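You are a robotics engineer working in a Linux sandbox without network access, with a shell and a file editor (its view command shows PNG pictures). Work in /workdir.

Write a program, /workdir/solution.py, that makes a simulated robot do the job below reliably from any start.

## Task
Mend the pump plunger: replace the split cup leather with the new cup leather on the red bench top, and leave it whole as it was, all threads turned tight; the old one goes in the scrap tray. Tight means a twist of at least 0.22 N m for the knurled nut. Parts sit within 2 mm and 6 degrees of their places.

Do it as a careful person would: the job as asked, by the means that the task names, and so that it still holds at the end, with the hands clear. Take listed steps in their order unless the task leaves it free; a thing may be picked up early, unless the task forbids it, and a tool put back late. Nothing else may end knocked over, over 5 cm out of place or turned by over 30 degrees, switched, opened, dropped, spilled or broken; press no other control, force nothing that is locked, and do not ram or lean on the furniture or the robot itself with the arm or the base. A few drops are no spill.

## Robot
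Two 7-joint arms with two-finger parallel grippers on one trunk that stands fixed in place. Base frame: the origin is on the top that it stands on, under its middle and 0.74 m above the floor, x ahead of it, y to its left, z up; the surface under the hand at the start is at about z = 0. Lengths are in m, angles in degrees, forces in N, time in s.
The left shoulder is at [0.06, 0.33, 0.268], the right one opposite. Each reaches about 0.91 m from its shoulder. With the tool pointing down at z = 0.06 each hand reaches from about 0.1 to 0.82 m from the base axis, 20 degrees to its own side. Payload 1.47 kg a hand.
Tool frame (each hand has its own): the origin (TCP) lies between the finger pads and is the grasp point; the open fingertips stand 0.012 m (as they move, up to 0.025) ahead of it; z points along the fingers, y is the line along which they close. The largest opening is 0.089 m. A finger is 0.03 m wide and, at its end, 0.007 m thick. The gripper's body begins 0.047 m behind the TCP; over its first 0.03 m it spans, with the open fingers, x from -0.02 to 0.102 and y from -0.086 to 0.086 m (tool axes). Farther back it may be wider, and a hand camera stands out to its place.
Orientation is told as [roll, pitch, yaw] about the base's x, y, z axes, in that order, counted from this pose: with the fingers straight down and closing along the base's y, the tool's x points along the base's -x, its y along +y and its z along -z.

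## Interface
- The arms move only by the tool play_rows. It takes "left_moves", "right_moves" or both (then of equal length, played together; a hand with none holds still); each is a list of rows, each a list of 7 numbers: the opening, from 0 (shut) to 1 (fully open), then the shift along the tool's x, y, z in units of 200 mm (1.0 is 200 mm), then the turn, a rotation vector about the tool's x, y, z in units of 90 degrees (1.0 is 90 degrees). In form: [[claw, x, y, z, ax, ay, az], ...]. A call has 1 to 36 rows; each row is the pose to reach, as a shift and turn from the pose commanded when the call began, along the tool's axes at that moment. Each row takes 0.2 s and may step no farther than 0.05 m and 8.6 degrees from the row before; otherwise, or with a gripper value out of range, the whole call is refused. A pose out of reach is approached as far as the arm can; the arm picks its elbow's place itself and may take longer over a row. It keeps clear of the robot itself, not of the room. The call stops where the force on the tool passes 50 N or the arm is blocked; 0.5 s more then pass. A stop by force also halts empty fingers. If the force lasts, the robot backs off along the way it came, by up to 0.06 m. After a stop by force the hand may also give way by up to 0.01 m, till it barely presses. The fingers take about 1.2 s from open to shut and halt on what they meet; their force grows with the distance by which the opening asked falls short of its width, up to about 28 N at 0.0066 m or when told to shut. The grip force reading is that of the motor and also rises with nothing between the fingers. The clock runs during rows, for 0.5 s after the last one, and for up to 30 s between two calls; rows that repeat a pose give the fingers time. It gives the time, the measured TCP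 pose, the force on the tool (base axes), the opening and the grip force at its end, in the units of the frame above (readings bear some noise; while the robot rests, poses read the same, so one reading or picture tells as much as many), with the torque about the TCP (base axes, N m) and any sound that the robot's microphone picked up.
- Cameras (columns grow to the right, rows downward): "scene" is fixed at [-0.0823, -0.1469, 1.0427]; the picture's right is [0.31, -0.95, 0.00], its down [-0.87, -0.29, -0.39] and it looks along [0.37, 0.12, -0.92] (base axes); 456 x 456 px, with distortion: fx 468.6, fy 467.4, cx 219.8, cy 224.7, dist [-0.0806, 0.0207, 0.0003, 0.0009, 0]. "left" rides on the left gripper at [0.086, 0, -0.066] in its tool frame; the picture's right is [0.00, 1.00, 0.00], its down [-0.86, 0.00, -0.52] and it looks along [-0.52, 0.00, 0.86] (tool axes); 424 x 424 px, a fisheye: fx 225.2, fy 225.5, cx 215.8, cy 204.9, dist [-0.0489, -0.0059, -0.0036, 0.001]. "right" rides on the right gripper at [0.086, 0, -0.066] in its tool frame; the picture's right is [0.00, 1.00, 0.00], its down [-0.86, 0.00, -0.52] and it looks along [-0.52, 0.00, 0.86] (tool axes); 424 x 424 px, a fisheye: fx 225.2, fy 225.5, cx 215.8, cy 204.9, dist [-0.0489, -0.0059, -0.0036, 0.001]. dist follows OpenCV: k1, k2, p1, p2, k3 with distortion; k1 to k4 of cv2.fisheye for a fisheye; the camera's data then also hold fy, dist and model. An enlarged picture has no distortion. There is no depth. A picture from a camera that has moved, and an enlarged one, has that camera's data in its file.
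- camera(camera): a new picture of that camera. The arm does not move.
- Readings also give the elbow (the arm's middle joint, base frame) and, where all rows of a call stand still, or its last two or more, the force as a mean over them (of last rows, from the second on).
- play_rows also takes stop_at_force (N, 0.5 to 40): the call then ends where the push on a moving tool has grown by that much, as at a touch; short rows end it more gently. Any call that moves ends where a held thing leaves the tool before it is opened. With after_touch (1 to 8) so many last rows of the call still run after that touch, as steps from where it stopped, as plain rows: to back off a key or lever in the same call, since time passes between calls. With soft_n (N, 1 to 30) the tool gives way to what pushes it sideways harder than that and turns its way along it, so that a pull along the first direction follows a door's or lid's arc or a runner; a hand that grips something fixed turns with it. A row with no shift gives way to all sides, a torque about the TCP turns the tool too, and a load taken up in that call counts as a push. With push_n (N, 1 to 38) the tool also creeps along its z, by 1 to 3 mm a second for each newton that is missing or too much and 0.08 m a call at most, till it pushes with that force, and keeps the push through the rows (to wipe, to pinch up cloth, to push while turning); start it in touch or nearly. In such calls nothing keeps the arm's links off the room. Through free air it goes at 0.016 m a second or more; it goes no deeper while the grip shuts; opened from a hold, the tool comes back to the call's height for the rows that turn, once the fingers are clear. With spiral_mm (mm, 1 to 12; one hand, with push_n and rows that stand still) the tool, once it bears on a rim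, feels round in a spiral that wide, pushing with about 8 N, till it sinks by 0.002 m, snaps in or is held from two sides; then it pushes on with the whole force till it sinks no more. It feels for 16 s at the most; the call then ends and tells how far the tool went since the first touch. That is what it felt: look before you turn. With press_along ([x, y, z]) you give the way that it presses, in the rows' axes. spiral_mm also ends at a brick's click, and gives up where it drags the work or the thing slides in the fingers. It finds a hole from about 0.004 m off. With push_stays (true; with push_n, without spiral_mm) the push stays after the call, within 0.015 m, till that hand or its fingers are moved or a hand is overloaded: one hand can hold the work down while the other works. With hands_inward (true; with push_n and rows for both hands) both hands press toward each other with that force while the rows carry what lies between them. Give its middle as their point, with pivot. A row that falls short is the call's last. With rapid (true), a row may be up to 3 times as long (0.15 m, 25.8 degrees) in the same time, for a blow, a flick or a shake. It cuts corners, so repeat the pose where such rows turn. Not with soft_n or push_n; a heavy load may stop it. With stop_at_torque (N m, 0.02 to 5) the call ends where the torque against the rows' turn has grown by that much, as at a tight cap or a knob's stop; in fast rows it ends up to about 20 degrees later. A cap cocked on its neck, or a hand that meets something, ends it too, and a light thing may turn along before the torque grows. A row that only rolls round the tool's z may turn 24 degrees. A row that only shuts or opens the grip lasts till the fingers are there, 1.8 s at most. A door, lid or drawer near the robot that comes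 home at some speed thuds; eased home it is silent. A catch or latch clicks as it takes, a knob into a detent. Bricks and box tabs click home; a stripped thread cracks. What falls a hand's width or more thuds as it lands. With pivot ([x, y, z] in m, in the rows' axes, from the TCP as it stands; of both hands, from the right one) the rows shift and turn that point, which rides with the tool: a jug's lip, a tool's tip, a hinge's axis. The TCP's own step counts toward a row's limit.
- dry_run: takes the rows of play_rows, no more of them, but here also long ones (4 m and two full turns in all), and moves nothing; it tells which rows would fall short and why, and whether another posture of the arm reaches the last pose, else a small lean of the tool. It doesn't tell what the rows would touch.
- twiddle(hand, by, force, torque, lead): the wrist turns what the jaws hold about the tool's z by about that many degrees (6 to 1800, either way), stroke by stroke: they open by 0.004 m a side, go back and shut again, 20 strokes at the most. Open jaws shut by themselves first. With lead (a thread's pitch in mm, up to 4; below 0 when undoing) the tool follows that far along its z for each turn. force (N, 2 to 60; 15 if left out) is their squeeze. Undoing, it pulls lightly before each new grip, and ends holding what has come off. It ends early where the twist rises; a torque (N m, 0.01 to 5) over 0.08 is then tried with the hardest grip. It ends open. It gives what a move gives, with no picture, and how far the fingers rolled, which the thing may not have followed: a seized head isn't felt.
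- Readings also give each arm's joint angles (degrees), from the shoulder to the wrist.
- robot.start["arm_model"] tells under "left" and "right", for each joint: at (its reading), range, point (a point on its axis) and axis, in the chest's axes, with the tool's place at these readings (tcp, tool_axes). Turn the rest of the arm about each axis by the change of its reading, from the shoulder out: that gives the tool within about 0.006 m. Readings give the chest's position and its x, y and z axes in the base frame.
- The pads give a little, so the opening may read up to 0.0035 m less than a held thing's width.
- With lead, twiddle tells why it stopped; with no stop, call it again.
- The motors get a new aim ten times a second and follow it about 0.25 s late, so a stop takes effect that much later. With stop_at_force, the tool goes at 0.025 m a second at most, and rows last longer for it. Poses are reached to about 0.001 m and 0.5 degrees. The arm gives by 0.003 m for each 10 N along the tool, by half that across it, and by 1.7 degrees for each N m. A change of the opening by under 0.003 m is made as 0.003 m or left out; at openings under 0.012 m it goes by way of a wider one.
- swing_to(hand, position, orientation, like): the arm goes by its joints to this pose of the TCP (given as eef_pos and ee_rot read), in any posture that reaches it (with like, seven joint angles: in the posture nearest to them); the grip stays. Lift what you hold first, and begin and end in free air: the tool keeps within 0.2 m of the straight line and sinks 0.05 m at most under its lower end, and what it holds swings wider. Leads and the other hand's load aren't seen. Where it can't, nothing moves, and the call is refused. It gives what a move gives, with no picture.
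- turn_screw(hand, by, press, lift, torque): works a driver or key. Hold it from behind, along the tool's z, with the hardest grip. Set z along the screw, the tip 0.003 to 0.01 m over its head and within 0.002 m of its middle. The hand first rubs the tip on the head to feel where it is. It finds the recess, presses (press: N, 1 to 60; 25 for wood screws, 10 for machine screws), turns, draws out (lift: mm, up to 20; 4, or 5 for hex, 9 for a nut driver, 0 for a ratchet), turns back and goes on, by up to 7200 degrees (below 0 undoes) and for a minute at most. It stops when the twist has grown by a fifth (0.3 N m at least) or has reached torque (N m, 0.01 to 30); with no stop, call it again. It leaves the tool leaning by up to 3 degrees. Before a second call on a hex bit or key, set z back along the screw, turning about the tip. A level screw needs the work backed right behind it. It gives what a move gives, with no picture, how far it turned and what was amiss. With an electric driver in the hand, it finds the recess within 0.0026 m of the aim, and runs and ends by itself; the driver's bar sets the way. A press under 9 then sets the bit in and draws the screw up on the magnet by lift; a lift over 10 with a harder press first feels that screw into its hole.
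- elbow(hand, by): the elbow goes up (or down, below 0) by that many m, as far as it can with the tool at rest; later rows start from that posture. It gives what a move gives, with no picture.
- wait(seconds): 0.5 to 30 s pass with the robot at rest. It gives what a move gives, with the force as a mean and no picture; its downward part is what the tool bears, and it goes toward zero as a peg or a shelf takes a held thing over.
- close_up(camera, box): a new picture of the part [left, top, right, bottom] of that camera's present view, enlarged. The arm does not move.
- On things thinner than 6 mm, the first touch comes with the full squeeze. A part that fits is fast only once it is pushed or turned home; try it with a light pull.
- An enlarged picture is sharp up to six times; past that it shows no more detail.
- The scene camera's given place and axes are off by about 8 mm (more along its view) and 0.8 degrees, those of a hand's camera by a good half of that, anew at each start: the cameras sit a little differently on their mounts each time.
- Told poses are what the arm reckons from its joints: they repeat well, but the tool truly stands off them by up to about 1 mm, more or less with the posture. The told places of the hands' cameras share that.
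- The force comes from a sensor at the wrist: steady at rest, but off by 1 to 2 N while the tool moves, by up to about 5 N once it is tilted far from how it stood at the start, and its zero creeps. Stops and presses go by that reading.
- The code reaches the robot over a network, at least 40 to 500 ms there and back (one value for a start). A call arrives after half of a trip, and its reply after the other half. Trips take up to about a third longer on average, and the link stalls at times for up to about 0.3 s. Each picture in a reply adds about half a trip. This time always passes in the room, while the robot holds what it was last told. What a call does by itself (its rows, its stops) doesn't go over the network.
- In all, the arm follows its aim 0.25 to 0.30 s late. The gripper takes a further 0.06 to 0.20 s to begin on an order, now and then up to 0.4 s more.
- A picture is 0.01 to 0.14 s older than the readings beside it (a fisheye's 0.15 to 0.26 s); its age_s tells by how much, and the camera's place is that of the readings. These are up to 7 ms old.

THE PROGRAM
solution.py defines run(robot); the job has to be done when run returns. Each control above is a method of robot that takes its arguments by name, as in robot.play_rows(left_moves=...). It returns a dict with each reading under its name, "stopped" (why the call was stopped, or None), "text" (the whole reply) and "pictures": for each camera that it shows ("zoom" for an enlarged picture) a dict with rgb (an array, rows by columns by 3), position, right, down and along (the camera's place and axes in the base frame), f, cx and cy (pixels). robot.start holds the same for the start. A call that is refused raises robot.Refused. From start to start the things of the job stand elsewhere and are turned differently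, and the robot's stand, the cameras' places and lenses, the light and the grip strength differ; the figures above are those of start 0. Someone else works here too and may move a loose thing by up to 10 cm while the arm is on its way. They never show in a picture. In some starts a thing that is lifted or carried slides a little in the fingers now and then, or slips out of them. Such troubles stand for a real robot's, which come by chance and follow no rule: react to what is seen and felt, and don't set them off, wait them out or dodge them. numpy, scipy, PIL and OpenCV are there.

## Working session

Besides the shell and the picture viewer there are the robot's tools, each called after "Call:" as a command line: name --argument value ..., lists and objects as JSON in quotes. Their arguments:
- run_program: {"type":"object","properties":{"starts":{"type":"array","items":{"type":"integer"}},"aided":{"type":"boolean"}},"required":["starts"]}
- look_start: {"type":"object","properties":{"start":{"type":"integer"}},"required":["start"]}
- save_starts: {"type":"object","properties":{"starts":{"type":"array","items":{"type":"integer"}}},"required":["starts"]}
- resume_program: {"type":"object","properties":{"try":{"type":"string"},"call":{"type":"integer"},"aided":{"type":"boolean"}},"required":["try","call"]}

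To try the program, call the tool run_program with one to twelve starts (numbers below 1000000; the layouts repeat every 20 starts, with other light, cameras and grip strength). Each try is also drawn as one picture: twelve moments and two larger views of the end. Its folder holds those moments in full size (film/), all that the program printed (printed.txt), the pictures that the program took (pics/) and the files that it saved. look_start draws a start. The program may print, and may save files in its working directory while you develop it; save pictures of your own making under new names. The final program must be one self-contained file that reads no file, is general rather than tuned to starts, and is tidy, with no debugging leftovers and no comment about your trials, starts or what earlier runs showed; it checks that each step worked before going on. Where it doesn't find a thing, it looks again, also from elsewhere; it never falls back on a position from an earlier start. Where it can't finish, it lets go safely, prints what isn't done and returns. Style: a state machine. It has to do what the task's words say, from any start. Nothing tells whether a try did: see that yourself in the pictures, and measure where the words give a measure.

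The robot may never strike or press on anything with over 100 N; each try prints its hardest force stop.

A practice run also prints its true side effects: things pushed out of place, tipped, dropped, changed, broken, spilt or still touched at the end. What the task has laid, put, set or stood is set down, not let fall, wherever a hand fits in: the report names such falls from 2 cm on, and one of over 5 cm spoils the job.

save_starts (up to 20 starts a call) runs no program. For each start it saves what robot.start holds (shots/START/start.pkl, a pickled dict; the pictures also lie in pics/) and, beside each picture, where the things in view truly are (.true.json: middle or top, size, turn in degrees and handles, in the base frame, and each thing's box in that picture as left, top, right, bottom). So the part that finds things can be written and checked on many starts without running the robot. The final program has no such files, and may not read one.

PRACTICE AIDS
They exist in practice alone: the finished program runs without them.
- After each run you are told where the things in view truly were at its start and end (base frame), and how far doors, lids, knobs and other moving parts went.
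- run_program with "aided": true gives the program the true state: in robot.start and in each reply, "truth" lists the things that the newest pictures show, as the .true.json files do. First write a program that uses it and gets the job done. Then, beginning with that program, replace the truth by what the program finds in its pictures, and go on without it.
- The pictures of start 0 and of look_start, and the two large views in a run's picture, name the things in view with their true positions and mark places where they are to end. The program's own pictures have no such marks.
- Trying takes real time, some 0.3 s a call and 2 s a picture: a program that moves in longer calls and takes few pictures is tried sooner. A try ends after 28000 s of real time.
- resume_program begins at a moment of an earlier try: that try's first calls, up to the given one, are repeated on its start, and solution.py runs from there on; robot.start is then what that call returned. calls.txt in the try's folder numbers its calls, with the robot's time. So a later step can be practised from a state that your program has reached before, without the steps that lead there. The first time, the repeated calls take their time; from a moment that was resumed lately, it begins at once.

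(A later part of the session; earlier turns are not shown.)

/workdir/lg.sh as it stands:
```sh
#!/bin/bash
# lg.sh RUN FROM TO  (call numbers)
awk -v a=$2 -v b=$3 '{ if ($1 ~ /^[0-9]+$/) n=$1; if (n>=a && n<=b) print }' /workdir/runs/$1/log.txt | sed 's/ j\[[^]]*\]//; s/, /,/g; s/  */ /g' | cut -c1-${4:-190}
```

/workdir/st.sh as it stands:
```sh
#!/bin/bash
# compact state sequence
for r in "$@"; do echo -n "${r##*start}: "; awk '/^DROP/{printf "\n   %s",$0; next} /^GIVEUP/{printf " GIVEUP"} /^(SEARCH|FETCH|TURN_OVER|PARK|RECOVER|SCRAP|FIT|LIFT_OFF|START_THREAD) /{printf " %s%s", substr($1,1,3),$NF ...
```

Call:
run_program --starts '[2012,2013,2014,2015,2016,2017,2018,2019,2031,2029,2023,2022]'

```text
start 2012: the program ran to its end; ended at 598 s after 303 calls; force stops 0; side effects: none; picture: runs/030_start2012/film.png
truly, at the start (base frame, m): cup leather middle [0.24, -0.012, 0.008], turned -149.0 degrees; brass spacer middle [0.32, -0.15, 0.085], turned -90.0 degrees; cup leather middle [0.32, -0.15, 0.094], turned -90.0 degrees; iron follower middle [0.32, -0.15, 0.109], turned -90.0 degrees; fibre washer middle [0.32, -0.15, 0.119], turned -90.0 degrees; knurled nut middle [0.32, -0.15, 0.129], turned -90.0 degrees; split cup leather middle [0.32, -0.15, 0.064], turned -90.0 degrees; plunger scrap top [0.33, -0.35, 0.004], turned -90.0 degrees; plunger leaflet middle [0.597, -0.185, 0.133], turned -73.0 degrees; scrap tray middle [0.33, -0.35, 0.014], turned -90.0 degrees
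truly, at the end (base frame, m): cup leather middle [0.32, -0.15, 0.064], turned 174.0 degrees; brass spacer middle [0.32, -0.15, 0.085], turned -81.0 degrees; cup leather middle [0.321, -0.15, 0.094], turned -92.0 degrees; iron follower middle [0.321, -0.15, 0.109], turned -83.0 degrees; fibre washer middle [0.32, -0.15, 0.119], turned -95.0 degrees; knurled nut middle [0.32, -0.15, 0.129], turned 72.0 degrees; split cup leather middle [0.329, -0.345, 0.012], turned -128.0 degrees; plunger scrap top [0.33, -0.35, 0.004], turned -90.0 degrees; plunger leaflet middle [0.597, -0.185, 0.133], turned -73.0 degrees; scrap tray middle [0.33, -0.35, 0.014], turned -90.0 degrees
The plunger is mended.

start 2013: the program ran to its end; ended at 588 s after 346 calls; force stops 0; side effects: none; picture: runs/030_start2013/film.png
truly, at the start (base frame, m): cup leather middle [0.208, 0.207, 0.008], turned -94.0 degrees; brass spacer middle [0.22, 0.05, 0.085], turned -90.0 degrees; cup leather middle [0.22, 0.05, 0.094], turned -90.0 degrees; iron follower middle [0.22, 0.05, 0.109], turned -90.0 degrees; fibre washer middle [0.22, 0.05, 0.119], turned -90.0 degrees; knurled nut middle [0.22, 0.05, 0.129], turned -90.0 degrees; split cup leather middle [0.22, 0.05, 0.064], turned -90.0 degrees; plunger scrap top [0.23, -0.15, 0.004], turned -90.0 degrees; plunger leaflet middle [0.541, 0.226, 0.133], turned -80.0 degrees; scrap tray middle [0.23, -0.15, 0.014], turned -90.0 degrees
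truly, at the end (base frame, m): cup leather middle [0.22, 0.05, 0.064], turned -161.0 degrees; brass spacer middle [0.22, 0.05, 0.085], turned -92.0 degrees; cup leather middle [0.22, 0.049, 0.094], turned -93.0 degrees; iron follower middle [0.22, 0.049, 0.109], turned -94.0 degrees; fibre washer middle [0.22, 0.049, 0.119], turned 46.0 degrees; knurled nut middle [0.22, 0.05, 0.129], turned 63.0 degrees; split cup leather middle [0.227, -0.146, 0.012], turned -50.0 degrees; plunger scrap top [0.23, -0.15, 0.004], turned -90.0 degrees; scrap tray middle [0.23, -0.15, 0.014], turned -90.0 degrees; plunger leaflet middle [0.541, 0.226, 0.133], turned -80.0 degrees
The fibre washer left the fingers.
The plunger is mended.

start 2014: the program ran to its end; ended at 576 s after 332 calls; force stops 0; side effects: none; picture: runs/030_start2014/film.png
truly, at the start (base frame, m): cup leather middle [0.252, 0.153, 0.008], turned 45.0 degrees; brass spacer middle [0.27, -0.1, 0.085], turned -90.0 degrees; cup leather middle [0.27, -0.1, 0.094], turned -90.0 degrees; iron follower middle [0.27, -0.1, 0.109], turned -90.0 degrees; fibre washer middle [0.27, -0.1, 0.119], turned -90.0 degrees; knurled nut middle [0.27, -0.1, 0.129], turned -90.0 degrees; split cup leather middle [0.27, -0.1, 0.064], turned -90.0 degrees; plunger scrap top [0.28, -0.3, 0.004], turned -90.0 degrees; plunger leaflet middle [0.545, 0.023, 0.133], turned -73.0 degrees; scrap tray middle [0.28, -0.3, 0.014], turned -90.0 degrees
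truly, at the end (base frame, m): cup leather middle [0.27, -0.1, 0.064], turned 22.0 degrees; brass spacer middle [0.27, -0.1, 0.085], turned -92.0 degrees; cup leather middle [0.27, -0.1, 0.094], turned -94.0 degrees; iron follower middle [0.271, -0.1, 0.109], turned -133.0 degrees; fibre washer middle [0.271, -0.1, 0.119], turned -95.0 degrees; knurled nut middle [0.27, -0.1, 0.129], turned 62.0 degrees; split cup leather middle [0.28, -0.306, 0.012], turned -149.0 degrees; plunger scrap top [0.28, -0.3, 0.004], turned -90.0 degrees; scrap tray middle [0.28, -0.3, 0.014], turned -90.0 degrees; plunger leaflet middle [0.545, 0.023, 0.133], turned -73.0 degrees
The iron follower left the fingers.
The plunger is mended.

start 2015: the program ran to its end; ended at 666 s after 321 calls; force stops 0; side effects: none; picture: runs/030_start2015/film.png
truly, at the start (base frame, m): cup leather middle [0.222, 0.086, 0.008], turned -128.0 degrees; brass spacer middle [0.27, -0.1, 0.085], turned -90.0 degrees; cup leather middle [0.27, -0.1, 0.094], turned -90.0 degrees; iron follower middle [0.27, -0.1, 0.109], turned -90.0 degrees; fibre washer middle [0.27, -0.1, 0.119], turned -90.0 degrees; knurled nut middle [0.27, -0.1, 0.129], turned -90.0 degrees; split cup leather middle [0.27, -0.1, 0.064], turned -90.0 degrees; plunger scrap top [0.28, -0.3, 0.004], turned -90.0 degrees; plunger leaflet middle [0.496, -0.123, 0.133], turned -99.0 degrees
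truly, at the end (base frame, m): cup leather middle [0.27, -0.1, 0.064], turned -110.0 degrees; brass spacer middle [0.27, -0.1, 0.085], turned -92.0 degrees; cup leather middle [0.27, -0.1, 0.094], turned -103.0 degrees; iron follower middle [0.27, -0.099, 0.109], turned -104.0 degrees; fibre washer middle [0.271, -0.1, 0.119], turned -95.0 degrees; knurled nut middle [0.27, -0.1, 0.129], turned 62.0 degrees; split cup leather middle [0.287, -0.3, 0.012], turned -140.0 degrees; plunger scrap top [0.28, -0.3, 0.004], turned -90.0 degrees; plunger leaflet middle [0.496, -0.123, 0.133], turned -99.0 degrees; scrap tray middle [0.28, -0.3, 0.014], turned -90.0 degrees
The plunger is mended.

start 2016: the program ran to its end; ended at 669 s after 367 calls; force stops 0; side effects: none; picture: runs/030_start2016/film.png
truly, at the start (base frame, m): cup leather middle [0.203, 0.236, 0.008], turned -39.0 degrees; brass spacer middle [0.262, 0.092, 0.085], turned -135.0 degrees; cup leather middle [0.262, 0.092, 0.094], turned -135.0 degrees; iron follower middle [0.262, 0.092, 0.109], turned -135.0 degrees; fibre washer middle [0.262, 0.092, 0.119], turned -135.0 degrees; knurled nut middle [0.262, 0.092, 0.129], turned -135.0 degrees; split cup leather middle [0.262, 0.092, 0.064], turned -135.0 degrees; plunger scrap top [0.127, -0.057, 0.004], turned -135.0 degrees; plunger leaflet middle [0.548, 0.005, 0.133], turned -150.0 degrees; scrap tray middle [0.127, -0.057, 0.014], turned -135.0 degrees
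truly, at the end (base frame, m): cup leather middle [0.262, 0.092, 0.064], turned -167.0 degrees; brass spacer middle [0.262, 0.092, 0.085], turned -137.0 degrees; cup leather middle [0.262, 0.092, 0.094], turned -138.0 degrees; iron follower middle [0.262, 0.092, 0.109], turned -139.0 degrees; fibre washer middle [0.262, 0.091, 0.119], turned -151.0 degrees; knurled nut middle [0.262, 0.092, 0.129], turned 10.0 degrees; split cup leather middle [0.127, -0.06, 0.012], turned -146.0 degrees; plunger scrap top [0.127, -0.057, 0.004], turned -135.0 degrees; scrap tray middle [0.127, -0.057, 0.014], turned -135.0 degrees; plunger leaflet middle [0.548, 0.005, 0.133], turned -150.0 degrees
FETCH was hindered: a pose is out of reach
The plunger is mended.

start 2017: the program ran to its end; ended at 591 s after 343 calls; force stops 0; side effects: none; picture: runs/030_start2017/film.png
truly, at the start (base frame, m): cup leather middle [0.312, -0.06, 0.008], turned -161.0 degrees; brass spacer middle [0.22, -0.05, 0.085], turned -90.0 degrees; cup leather middle [0.22, -0.05, 0.094], turned -90.0 degrees; iron follower middle [0.22, -0.05, 0.109], turned -90.0 degrees; fibre washer middle [0.22, -0.05, 0.119], turned -90.0 degrees; knurled nut middle [0.22, -0.05, 0.129], turned -90.0 degrees; split cup leather middle [0.22, -0.05, 0.064], turned -90.0 degrees; plunger scrap top [0.23, -0.25, 0.004], turned -90.0 degrees; plunger leaflet middle [0.516, 0.01, 0.133], turned -84.0 degrees; scrap tray middle [0.23, -0.25, 0.014], turned -90.0 degrees
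truly, at the end (base frame, m): cup leather middle [0.22, -0.05, 0.064], turned -110.0 degrees; cup leather middle [0.22, -0.05, 0.094], turned -94.0 degrees; iron follower middle [0.22, -0.049, 0.109], turned -96.0 degrees; fibre washer middle [0.22, -0.05, 0.119], turned -98.0 degrees; knurled nut middle [0.22, -0.05, 0.129], turned 48.0 degrees; split cup leather middle [0.236, -0.252, 0.012], turned -146.0 degrees; plunger scrap top [0.23, -0.25, 0.004], turned -90.0 degrees; scrap tray middle [0.23, -0.25, 0.014], turned -90.0 degrees; plunger leaflet middle [0.516, 0.01, 0.133], turned -84.0 degrees
The plunger is mended.

start 2018: the program ran to its end; ended at 574 s after 331 calls; force stops 0; side effects: none; picture: runs/030_start2018/film.png
truly, at the start (base frame, m): cup leather middle [0.225, 0.262, 0.008], turned 61.0 degrees; brass spacer middle [0.22, 0.1, 0.085], turned -90.0 degrees; cup leather middle [0.22, 0.1, 0.094], turned -90.0 degrees; iron follower middle [0.22, 0.1, 0.109], turned -90.0 degrees; fibre washer middle [0.22, 0.1, 0.119], turned -90.0 degrees; knurled nut middle [0.22, 0.1, 0.129], turned -90.0 degrees; split cup leather middle [0.22, 0.1, 0.064], turned -90.0 degrees; plunger scrap top [0.23, -0.1, 0.004], turned -90.0 degrees; plunger leaflet middle [0.528, 0.278, 0.133], turned -101.0 degrees
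truly, at the end (base frame, m): cup leather middle [0.22, 0.1, 0.064], turned 25.0 degrees; brass spacer middle [0.22, 0.1, 0.085], turned -91.0 degrees; cup leather middle [0.22, 0.099, 0.094], turned -92.0 degrees; iron follower middle [0.22, 0.1, 0.109], turned -83.0 degrees; fibre washer middle [0.221, 0.099, 0.119], turned -96.0 degrees; knurled nut middle [0.22, 0.1, 0.129], turned 68.0 degrees; split cup leather middle [0.232, -0.102, 0.012], turned -53.0 degrees; plunger scrap top [0.23, -0.1, 0.004], turned -90.0 degrees; scrap tray middle [0.23, -0.1, 0.014], turned -90.0 degrees; plunger leaflet middle [0.528, 0.278, 0.133], turned -101.0 degrees
The plunger is mended.

start 2019: the program ran to its end; ended at 638 s after 349 calls; force stops 0; side effects: none; picture: runs/030_start2019/film.png
truly, at the start (base frame, m): cup leather middle [0.471, 0.197, 0.008], turned 109.0 degrees; brass spacer middle [0.332, 0.163, 0.085], turned -135.0 degrees; cup leather middle [0.332, 0.163, 0.094], turned -135.0 degrees; iron follower middle [0.332, 0.163, 0.109], turned -135.0 degrees; fibre washer middle [0.332, 0.163, 0.119], turned -135.0 degrees; knurled nut middle [0.332, 0.163, 0.129], turned -135.0 degrees; split cup leather middle [0.332, 0.163, 0.064], turned -135.0 degrees; plunger scrap top [0.198, 0.014, 0.004], turned -135.0 degrees; plunger leaflet middle [0.58, 0.065, 0.133], turned -139.0 degrees; scrap tray middle [0.198, 0.014, 0.014], turned -135.0 degrees
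truly, at the end (base frame, m): cup leather middle [0.332, 0.163, 0.064], turned 173.0 degrees; brass spacer middle [0.333, 0.163, 0.085], turned -137.0 degrees; cup leather middle [0.333, 0.162, 0.094], turned -137.0 degrees; iron follower middle [0.332, 0.162, 0.109], turned -140.0 degrees; fibre washer middle [0.333, 0.163, 0.119], turned -142.0 degrees; knurled nut middle [0.332, 0.163, 0.129], turned 29.0 degrees; split cup leather middle [0.196, 0.015, 0.012], turned -150.0 degrees; plunger scrap top [0.198, 0.014, 0.004], turned -135.0 degrees; plunger leaflet middle [0.58, 0.065, 0.133], turned -139.0 degrees; scrap tray middle [0.198, 0.014, 0.014], turned -135.0 degrees
The plunger is mended.

start 2031: the program ran to its end; ended at 688 s after 331 calls; force stops 0; side effects: none; picture: runs/030_start2031/film.png
truly, at the start (base frame, m): cup leather middle [0.173, 0.289, 0.008], turned -62.0 degrees; brass spacer middle [0.22, 0.05, 0.085], turned -90.0 degrees; cup leather middle [0.22, 0.05, 0.094], turned -90.0 degrees; iron follower middle [0.22, 0.05, 0.109], turned -90.0 degrees; fibre washer middle [0.22, 0.05, 0.119], turned -90.0 degrees; knurled nut middle [0.22, 0.05, 0.129], turned -90.0 degrees; split cup leather middle [0.22, 0.05, 0.064], turned -90.0 degrees; plunger scrap top [0.23, -0.15, 0.004], turned -90.0 degrees; plunger leaflet middle [0.51, 0.078, 0.133], turned -104.0 degrees; scrap tray middle [0.23, -0.15, 0.014], turned -90.0 degrees
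truly, at the end (base frame, m): cup leather middle [0.22, 0.05, 0.064], turned -57.0 degrees; brass spacer middle [0.22, 0.05, 0.085], turned -91.0 degrees; cup leather middle [0.22, 0.05, 0.094], turned -93.0 degrees; iron follower middle [0.22, 0.051, 0.109], turned -93.0 degrees; fibre washer middle [0.22, 0.05, 0.119], turned -96.0 degrees; knurled nut middle [0.22, 0.05, 0.129], turned 56.0 degrees; split cup leather middle [0.23, -0.149, 0.012], turned -150.0 degrees; plunger scrap top [0.23, -0.15, 0.004], turned -90.0 degrees; scrap tray middle [0.23, -0.15, 0.014], turned -90.0 degrees; plunger leaflet middle [0.51, 0.078, 0.133], turned -104.0 degrees
The plunger is mended.

start 2029: the program ran to its end; ended at 660 s after 335 calls; force stops 0; side effects: none; picture: runs/030_start2029/film.png
truly, at the start (base frame, m): cup leather middle [0.149, 0.081, 0.008], turned -130.0 degrees; brass spacer middle [0.262, -0.092, 0.085], turned -45.0 degrees; cup leather middle [0.262, -0.092, 0.094], turned -45.0 degrees; iron follower middle [0.262, -0.092, 0.109], turned -45.0 degrees; fibre washer middle [0.262, -0.092, 0.119], turned -45.0 degrees; knurled nut middle [0.262, -0.092, 0.129], turned -45.0 degrees; split cup leather middle [0.262, -0.092, 0.064], turned -45.0 degrees; plunger scrap top [0.41, -0.226, 0.004], turned -45.0 degrees; plunger leaflet middle [0.462, 0.025, 0.133], turned -55.0 degrees; scrap tray middle [0.41, -0.226, 0.014], turned -45.0 degrees
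truly, at the end (base frame, m): cup leather middle [0.262, -0.092, 0.064], turned -98.0 degrees; brass spacer middle [0.261, -0.092, 0.085], turned -48.0 degrees; cup leather middle [0.262, -0.093, 0.094], turned -49.0 degrees; iron follower middle [0.262, -0.091, 0.109], turned -20.0 degrees; fibre washer middle [0.262, -0.092, 0.119], turned -52.0 degrees; knurled nut middle [0.262, -0.092, 0.129], turned 109.0 degrees; split cup leather middle [0.409, -0.231, 0.012], turned -59.0 degrees; plunger scrap top [0.41, -0.226, 0.004], turned -45.0 degrees; plunger leaflet middle [0.462, 0.025, 0.133], turned -55.0 degrees; scrap tray middle [0.41, -0.226, 0.014], turned -45.0 degrees
The plunger is mended.

start 2023: the program ran to its end; ended at 686 s after 317 calls; force stops 0; side effects: none; picture: runs/030_start2023/film.png
truly, at the start (base frame, m): cup leather middle [0.193, 0.142, 0.008], turned -172.0 degrees; brass spacer middle [0.17, 0.0, 0.085], turned -90.0 degrees; cup leather middle [0.17, 0.0, 0.094], turned -90.0 degrees; iron follower middle [0.17, 0.0, 0.109], turned -90.0 degrees; fibre washer middle [0.17, 0.0, 0.119], turned -90.0 degrees; knurled nut middle [0.17, 0.0, 0.129], turned -90.0 degrees; split cup leather middle [0.17, 0.0, 0.064], turned -90.0 degrees; plunger scrap top [0.18, -0.2, 0.004], turned -90.0 degrees; plunger leaflet middle [0.49, 0.012, 0.133], turned -105.0 degrees; scrap tray middle [0.18, -0.2, 0.014], turned -90.0 degrees
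truly, at the end (base frame, m): cup leather middle [0.17, 0.0, 0.064], turned -149.0 degrees; brass spacer middle [0.17, 0.0, 0.085], turned -93.0 degrees; cup leather middle [0.17, -0.001, 0.094], turned -94.0 degrees; iron follower middle [0.17, -0.001, 0.109], turned -44.0 degrees; fibre washer middle [0.17, 0.0, 0.119], turned -85.0 degrees; knurled nut middle [0.17, 0.0, 0.129], turned 68.0 degrees; split cup leather middle [0.181, -0.201, 0.012], turned -66.0 degrees; plunger scrap top [0.18, -0.2, 0.004], turned -90.0 degrees; scrap tray middle [0.18, -0.2, 0.014], turned -90.0 degrees; plunger leaflet middle [0.49, 0.012, 0.133], turned -105.0 degrees
The plunger is mended.

start 2022: the program ran to its end; ended at 647 s after 306 calls; force stops 0; side effects: none; picture: runs/030_start2022/film.png
truly, at the start (base frame, m): cup leather middle [0.271, 0.262, 0.008], turned -90.0 degrees; brass spacer middle [0.403, 0.233, 0.085], turned -135.0 degrees; cup leather middle [0.403, 0.233, 0.094], turned -135.0 degrees; iron follower middle [0.403, 0.233, 0.109], turned -135.0 degrees; fibre washer middle [0.403, 0.233, 0.119], turned -135.0 degrees; knurled nut middle [0.403, 0.233, 0.129], turned -135.0 degrees; split cup leather middle [0.403, 0.233, 0.064], turned -135.0 degrees; plunger scrap top [0.269, 0.085, 0.004], turned -135.0 degrees; plunger leaflet middle [0.575, 0.071, 0.133], turned -133.0 degrees; scrap tray middle [0.269, 0.085, 0.014], turned -135.0 degrees
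truly, at the end (base frame, m): cup leather middle [0.403, 0.234, 0.064], turned -149.0 degrees; brass spacer middle [0.403, 0.233, 0.085], turned -106.0 degrees; cup leather middle [0.404, 0.233, 0.094], turned -138.0 degrees; iron follower middle [0.404, 0.233, 0.109], turned -139.0 degrees; fibre washer middle [0.403, 0.233, 0.119], turned -141.0 degrees; knurled nut middle [0.403, 0.233, 0.129], turned 17.0 degrees; split cup leather middle [0.266, 0.081, 0.012], turned -159.0 degrees; plunger scrap top [0.269, 0.085, 0.004], turned -135.0 degrees; plunger leaflet middle [0.575, 0.071, 0.133], turned -133.0 degrees; scrap tray middle [0.269, 0.085, 0.014], turned -135.0 degrees
The plunger is mended.
```

```bash
cd /workdir; ./st.sh runs/030_*; for r in runs/029_* runs/030_*; do echo -n "${r##*start} "; awk '/^TIGHTEN/{t=1} /^INSPECT/{t=0} t' $r/log.txt | grep -o "Mz[-0-9.]*" | tail -7 | tr '\n' ' '; grep "FIT level knurled" $r/log.txt | tail -1 | cut -c26-120; done; n=$(grep "^RECOVER" runs/030_start2016/log.txt | head -1 | awk '{print $NF}'); ./lg.sh 030_start2016 $((n-12)) $((n+22)) 260
```

```text
2012:  PAR107 LIF112 PAR117 LIF122 PAR127 LIF132 PAR137 LIF142 PAR147 LIF152 SCR157 FET166 FIT172 FET180 FIT187 FET195 FIT202 FET209 FIT216 FET223 FIT230 FET237 FIT244 STA246
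2013:  PAR113 LIF118 PAR123 LIF128 PAR133 LIF138 PAR143 LIF148 PAR153 LIF158 SCR163 FET174 SEA177 FET183 FIT191 FET204 FIT211 FET219 FIT226 FET233 FIT240 FET247 FIT254 SEA256 FET263 FIT270 FET277 FIT284 STA287
2014:  PAR109 LIF114 PAR119 LIF124 PAR129 LIF134 PAR139 LIF144 PAR149 LIF154 SCR159 FET168 FIT174 FET182 FIT189 FET197 FIT204 FET211 SEA218 FET225 FIT232 FET239 FIT246 FET253 FIT260 STA262
2015:  PAR109 LIF114 PAR119 LIF124 PAR129 LIF134 PAR139 LIF144 PAR149 LIF154 SCR159 FET168 FET171 FIT177 FET185 FIT192 FET200 FIT207 FET214 FIT221 FET228 FIT235 FET242 FIT249 STA251
2016:  PAR113 LIF118 PAR123 LIF128 PAR133 LIF138 PAR143 LIF148 PAR153 LIF158 SCR163 FET174 REC181 SEA182 FET188 PAR209 FET216 FIT223 FET231 FIT238 FET246 FIT253 FET260 FIT267 FET274 FIT281 FET288 FIT295 STA297
2017:  PAR113 LIF118 PAR123 LIF128 PAR133 LIF138 PAR143 LIF148 PAR153 LIF158 SCR163 FET173 FIT179 FET187 FIT194 FET202 FIT209 FET222 FIT229 FET242 FIT249 FET256 FIT263 STA265
2018:  PAR113 LIF118 PAR123 LIF128 PAR133 LIF138 PAR143 LIF148 PAR153 LIF158 SCR163 FET174 FIT181 FET190 FIT197 FET205 FIT212 FET225 FIT232 FET248 FIT255 FET262 FIT269 STA271
2019:  PAR107 LIF112 PAR117 LIF122 PAR127 LIF132 PAR137 LIF142 PAR147 LIF152 SCR157 FET167 SEA170 FET176 FIT183 FET200 FIT207 FET215 FIT223 FET236 FIT243 FET256 FIT263 FET270 FIT277 STA280
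2022:  PAR88 LIF93 PAR98 LIF103 PAR108 LIF114 PAR119 LIF125 PAR130 LIF135 SCR140 FET149 FIT155 FET168 SEA174 FET181 FIT188 FET196 FIT203 FET210 FIT217 FET224 FIT231 FET238 FIT245 STA247
2023:  PAR109 LIF114 PAR119 LIF124 PAR129 LIF134 PAR139 LIF144 PAR149 LIF154 SCR159 FET173 FIT179 FET187 FIT195 FET203 FIT210 FET217 FIT225 FET232 FIT239 FET246 FIT253 STA256
2029:  PAR110 LIF115 PAR120 LIF125 PAR130 LIF135 PAR140 LIF145 PAR150 LIF156 SCR161 FET170 FIT177 FET185 FIT193 FET201 FIT208 FET227 FIT234 FET241 FIT248 FET255 FIT263 STA265
2031:  PAR108 LIF113 PAR118 LIF123 PAR128 LIF133 PAR138 LIF143 PAR148 LIF154 SCR159 FET168 PAR174 FET179 FIT186 FET194 FIT202 FET210 FIT217 FET236 FIT243 FET250 FIT257 FET264 FIT271 STA273
2000 Mz0.12 Mz0.17 Mz0.22 Mz0.33 Mz0.44 Mz0.44 Mz-0.01  [220.1, -49.5, 129.1] t 0 az -84 exp [220.0, -50.0, 129.0] m 0.6 c 1.0
2001 Mz0.15 Mz0.24 Mz0.3 Mz0.39 Mz0.29 Mz0.53 Mz0.01  [332.2, 162.5, 129.5] t 0 az -11 exp [332.0, 162.6, 129.0] m 0.71 c 0.98
2002 Mz-0.19 Mz-0.12 Mz0.15 Mz0.35 Mz0.49 Mz0.32 Mz-0.01  [402.8, 233.7, 129.6] t 0 az -154 exp [402.4, 233.4, 129.0] m 0.7 c 0.98
2003 Mz0.2 Mz0.24 Mz0.28 Mz0.36 Mz0.42 Mz0.44 Mz0.01  [169.5, -0.0, 129.0] t 0 az 153 exp [170.0, -0.4, 129.0] m 0.71 c 1.0
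2004 Mz0.23 Mz0.24 Mz0.24 Mz0.31 Mz0.38 Mz0.5 Mz0.02  [261.9, 92.3, 129.3] t 0 az 28 exp [261.8, 92.1, 129.0] m 0.73 c 0.97
2005 Mz0.15 Mz0.21 Mz0.27 Mz0.28 Mz0.36 Mz0.48 Mz0.0  [261.9, 91.7, 129.5] t 0 az -82 exp [261.3, 92.1, 129.0] m 0.71 c 0.99
2006 Mz0.15 Mz0.26 Mz0.24 Mz0.3 Mz0.39 Mz0.48 Mz0.02  [270.3, -99.6, 129.2] t 0 az -112 exp [270.4, -100.1, 129.0] m 0.67 c 1.0
2007 Mz0.14 Mz0.15 Mz0.21 Mz0.32 Mz0.45 Mz0.51 Mz-0.01  [220.7, 0.9, 128.8] t 0 az -39 exp [220.8, 0.9, 129.0] m 0.66 c 1.0
2008 Mz0.16 Mz0.17 Mz0.17 Mz0.27 Mz0.33 Mz0.49 Mz0.03  [219.7, 50.0, 129.5] t 0 az 76 exp [219.7, 50.2, 129.0] m 0.75 c 0.84
2009 Mz0.16 Mz0.17 Mz0.32 Mz0.3 Mz0.4 Mz0.43 Mz-0.01  [261.2, -92.1, 128.8] t 0 az -141 exp [261.2, -91.9, 129.0] m 0.7 c 0.98
2010 Mz0.2 Mz0.2 Mz0.26 Mz0.34 Mz0.39 Mz0.39 Mz-0.02  [220.1, 50.1, 129.0] t 0 az -4 exp [219.8, 50.2, 129.0] m 0.7 c 1.0
2011  [220.7, 50.0, 130.0] t 0 az 159 exp [220.3, 50.0, 129.0] m 0.8 c 1.0
2012 Mz0.17 Mz0.17 Mz0.2 Mz0.29 Mz0.48 Mz0.4 Mz0.02  [319.8, -150.0, 128.8] t 0 az -70 exp [319.7, -149.7, 129.0] m 0.64 c 1.0
2013 Mz0.18 Mz0.21 Mz0.29 Mz0.31 Mz0.42 Mz0.54 Mz0.02  [219.3, 51.2, 128.8] t 0 az -63 exp [219.4, 51.1, 129.0] m 0.72 c 1.0
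2014 Mz0.16 Mz0.16 Mz0.3 Mz0.35 Mz0.41 Mz0.48 Mz0.0  [270.4, -99.5, 129.4] t 0 az -152 exp [270.2, -100.0, 129.0] m 0.74 c 1.0
2015 Mz0.24 Mz0.17 Mz0.35 Mz0.28 Mz0.41 Mz0.51 Mz0.0  [270.1, -99.9, 129.6] t 0 az 9 exp [270.0, -100.1, 129.0] m 0.69 c 1.0
2016 Mz0.26 Mz0.2 Mz0.26 Mz0.26 Mz0.4 Mz0.46 Mz0.0  [261.6, 92.3, 128.7] t 0 az -148 exp [261.8, 92.3, 129.0] m 0.69 c 0.98
2017 Mz-0.01 Mz-0.07 Mz-0.08 Mz0.36 Mz0.56 Mz0.57 Mz0.0  [220.3, -49.7, 129.2] t 0 az -96 exp [220.3, -50.0, 129.0] m 0.7 c 1.0
2018 Mz0.26 Mz0.04 Mz0.12 Mz0.26 Mz0.44 Mz0.54 Mz0.01  [220.1, 99.7, 129.1] t 0 az 92 exp [220.1, 100.0, 129.0] m 0.7 c 1.0
2019 Mz0.18 Mz0.23 Mz0.31 Mz0.38 Mz0.38 Mz0.44 Mz0.01  [332.1, 162.8, 129.0] t 0 az -144 exp [332.6, 162.7, 129.0] m 0.69 c 0.99
2022 Mz0.3 Mz0.32 Mz0.25 Mz0.3 Mz0.3 Mz0.48 Mz0.0  [402.4, 233.5, 129.1] t 0 az 91 exp [402.3, 233.3, 129.0] m 0.66 c 0.99
2023 Mz0.12 Mz0.43 Mz0.21 Mz0.4 Mz0.4 Mz0.49 Mz0.0  [169.7, 0.2, 129.1] t 0 az -123 exp [169.6, 0.2, 129.0] m 0.75 c 0.99
2029 Mz0.17 Mz0.24 Mz0.29 Mz0.25 Mz0.46 Mz0.54 Mz-0.01  [261.9, -92.0, 129.3] t 0 az 62 exp [261.6, -92.4, 129.0] m 0.69 c 0.95
2031 Mz0.3 Mz0.31 Mz0.23 Mz0.35 Mz0.39 Mz0.38 Mz0.0  [220.4, 50.2, 128.9] t 0 az -162 exp [220.3, 49.8, 129.0] m 0.64 c 1.0
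 169 [314.8] l p[0.1265,-0.0598,0.0883] r[0.1,0.1,119.5] F[-0.1,0.3,-0.3] Mz0.01 g0.0648 E r-0.3 t-0.5 z-0.2
 170 dry every row is in reach
 171 [316.9] l p[0.1269,-0.0596,0.2004] r[0.1,0.0,119.5] F[0.1,0.4,-0.2] Mz0.0 g0.0648 E r-0.4 t-0.0 z0.4
 172 [317.9] elbow l p[0.1269,-0.0597,0.2003] r[0.1,0.0,119.5] F[0.1,0.3,-0.3] Mz0.0 g0.0648 ['left hand out of reach,approached as far as the arm can: row 1']
 173 camera
 174 close_up
 FIT level split cup leather [127.1,-59.9,12.1] t 0 az -52 exp [127.0,-60.0,12.0] m 0.75 c 0.95
DECIDE split cup leather @ 174
FETCH cup leather @ 174
 175 dry left hand would fall short: row 13 (row 13: the arm would meet the robot's body; short by 0.015 m and 0.0 degr
 176 dry left hand would fall short: row 13 (row 13: the arm would meet the robot's body; short by 0.005 m and 0.0 degr
 177 dry every row is in reach
 178 [324.4] l p[0.2062,0.2306,0.0796] r[-0.1,0.1,155.8] F[-0.2,0.1,-0.1] Mz0.0 g0.0648 E r0.1 t-0.3 z0.2
 179 [325.4] elbow l p[0.2064,0.2308,0.0796] r[-0.1,0.1,155.8] F[-0.2,0.1,0.0] Mz0.0 g0.0648 ['left hand out of reach,approached as far as the arm can: row 1']
 180 close_up
 FIT level cup leather [203.5,236.3,8.0] t 0 az -40 exp [206.3,230.9,8.0] m 0.94 c 1.0
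 FIT level cup leather [205.1,235.0,7.9] t 180 az -56 exp [206.3,230.9,8.0] m 0.33 c 1.0
 181 [328.6] l p[0.2056,0.2357,0.0342] r[-0.2,-0.5,155.9] F[-0.2,0.2,-0.1] Mz0.0 g0.0648 [6] ['left hand out of reach,approached as far as the arm can: row 3 (row 3: joint 4 at its end (1 is at the should']
RECOVER cup leather @ 181
 182 [335.9] l p[0.2046,0.2359,0.2001] r[0.0,0.2,155.9] F[0.1,0.2,-0.2] Mz0.0 g0.0648 [20] E r-0.9 t-0.4 z0.1
SEARCH cup leather @ 182
 183 [337.5] l p[0.2046,0.236,0.2] r[0.0,0.1,155.9] F[0.1,0.2,-0.2] Mz0.0 g0.0887 
 184 dry every row is in reach
 185 [339.4] l p[0.2697,0.193,0.2001] r[0.0,0.2,147.1] F[-0.1,0.4,-0.3] Mz0.0 g0.0887 E r-0.9 t0.0 z0.1
 186 [341.4] elbow l p[0.2698,0.1929,0.2] r[-0.1,0.2,146.6] F[-0.3,0.1,0.1] Mz0.0 g0.0887 ['left hand out of reach,approached as far as the arm can: row 1']
 187 camera
 188 close_up
 FIT level cup leather [203.6,236.2,7.9] t 0 az -37 exp [206.0,236.0,8.0] m 0.96 c 1.0
 FIT level cup leather [204.8,234.6,8.0] t 180 az -104 exp [206.0,236.0,8.0] m 0.44 c 1.0
DECIDE cup leather @ 188
FETCH cup leather @ 188
 189 [343.7] l p[0.2697,0.193,0.2001] r[0.0,0.2,146.6] F[-0.2,0.2,0.1] Mz0.0 g0.0648 
 190 dry left hand would fall short: row 9 (row 9: the arm would meet the robot's body; short by 0.008 m and 0.0 degree
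 191 dry left hand would fall short: row 10 (row 10: the arm would meet the robot's body; short by 0.007 m and 0.0 degr
 192 dry left hand would fall short: row 11 (row 11: the arm would meet the robot's body; short by 0.007 m and 0.0 degr
 193 dry left hand would fall short: row 8 (row 8: the arm would meet the robot's body; short by 0.007 m and 0.0 degree
 194 dry left hand would fall short: row 11 (row 11: the arm would meet the robot's body; short by 0.006 m and 0.0 degr
 195 dry left hand would fall short: row 11 (row 11: the arm would meet the robot's body; short by 0.006 m and 0.0 degr
 196 dry left hand would fall short: row 9 (row 9: the arm would meet the robot's body; short by 0.008 m and 0.0 degree
 197 dry left hand would fall short: row 15 (row 15: the arm would meet the robot's body; short by 0.007 m and 0.0 degr
 198 dry left hand would fall short: row 12 (row 12: joint 4 at its end (1 is at the shoulder); short by 0.01 m and 0.0
 199 dry left hand would fall short: row 12 (row 12: joint 4 at its end (1 is at the shoulder); short by 0.01 m and 0.0
 200 dry left hand would fall short: row 14 (row 14: the arm would meet the robot's body; short by 0.006 m and 0.0 degr
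 201 dry left hand would fall short: row 10 (row 10: the arm would meet the robot's body; short by 0.007 m and 0.0 degr
 202 dry left hand would fall short: row 11 (row 11: the arm would meet the robot's body; short by 0.007 m and 0.0 degr
 203 dry every row is in reach
```

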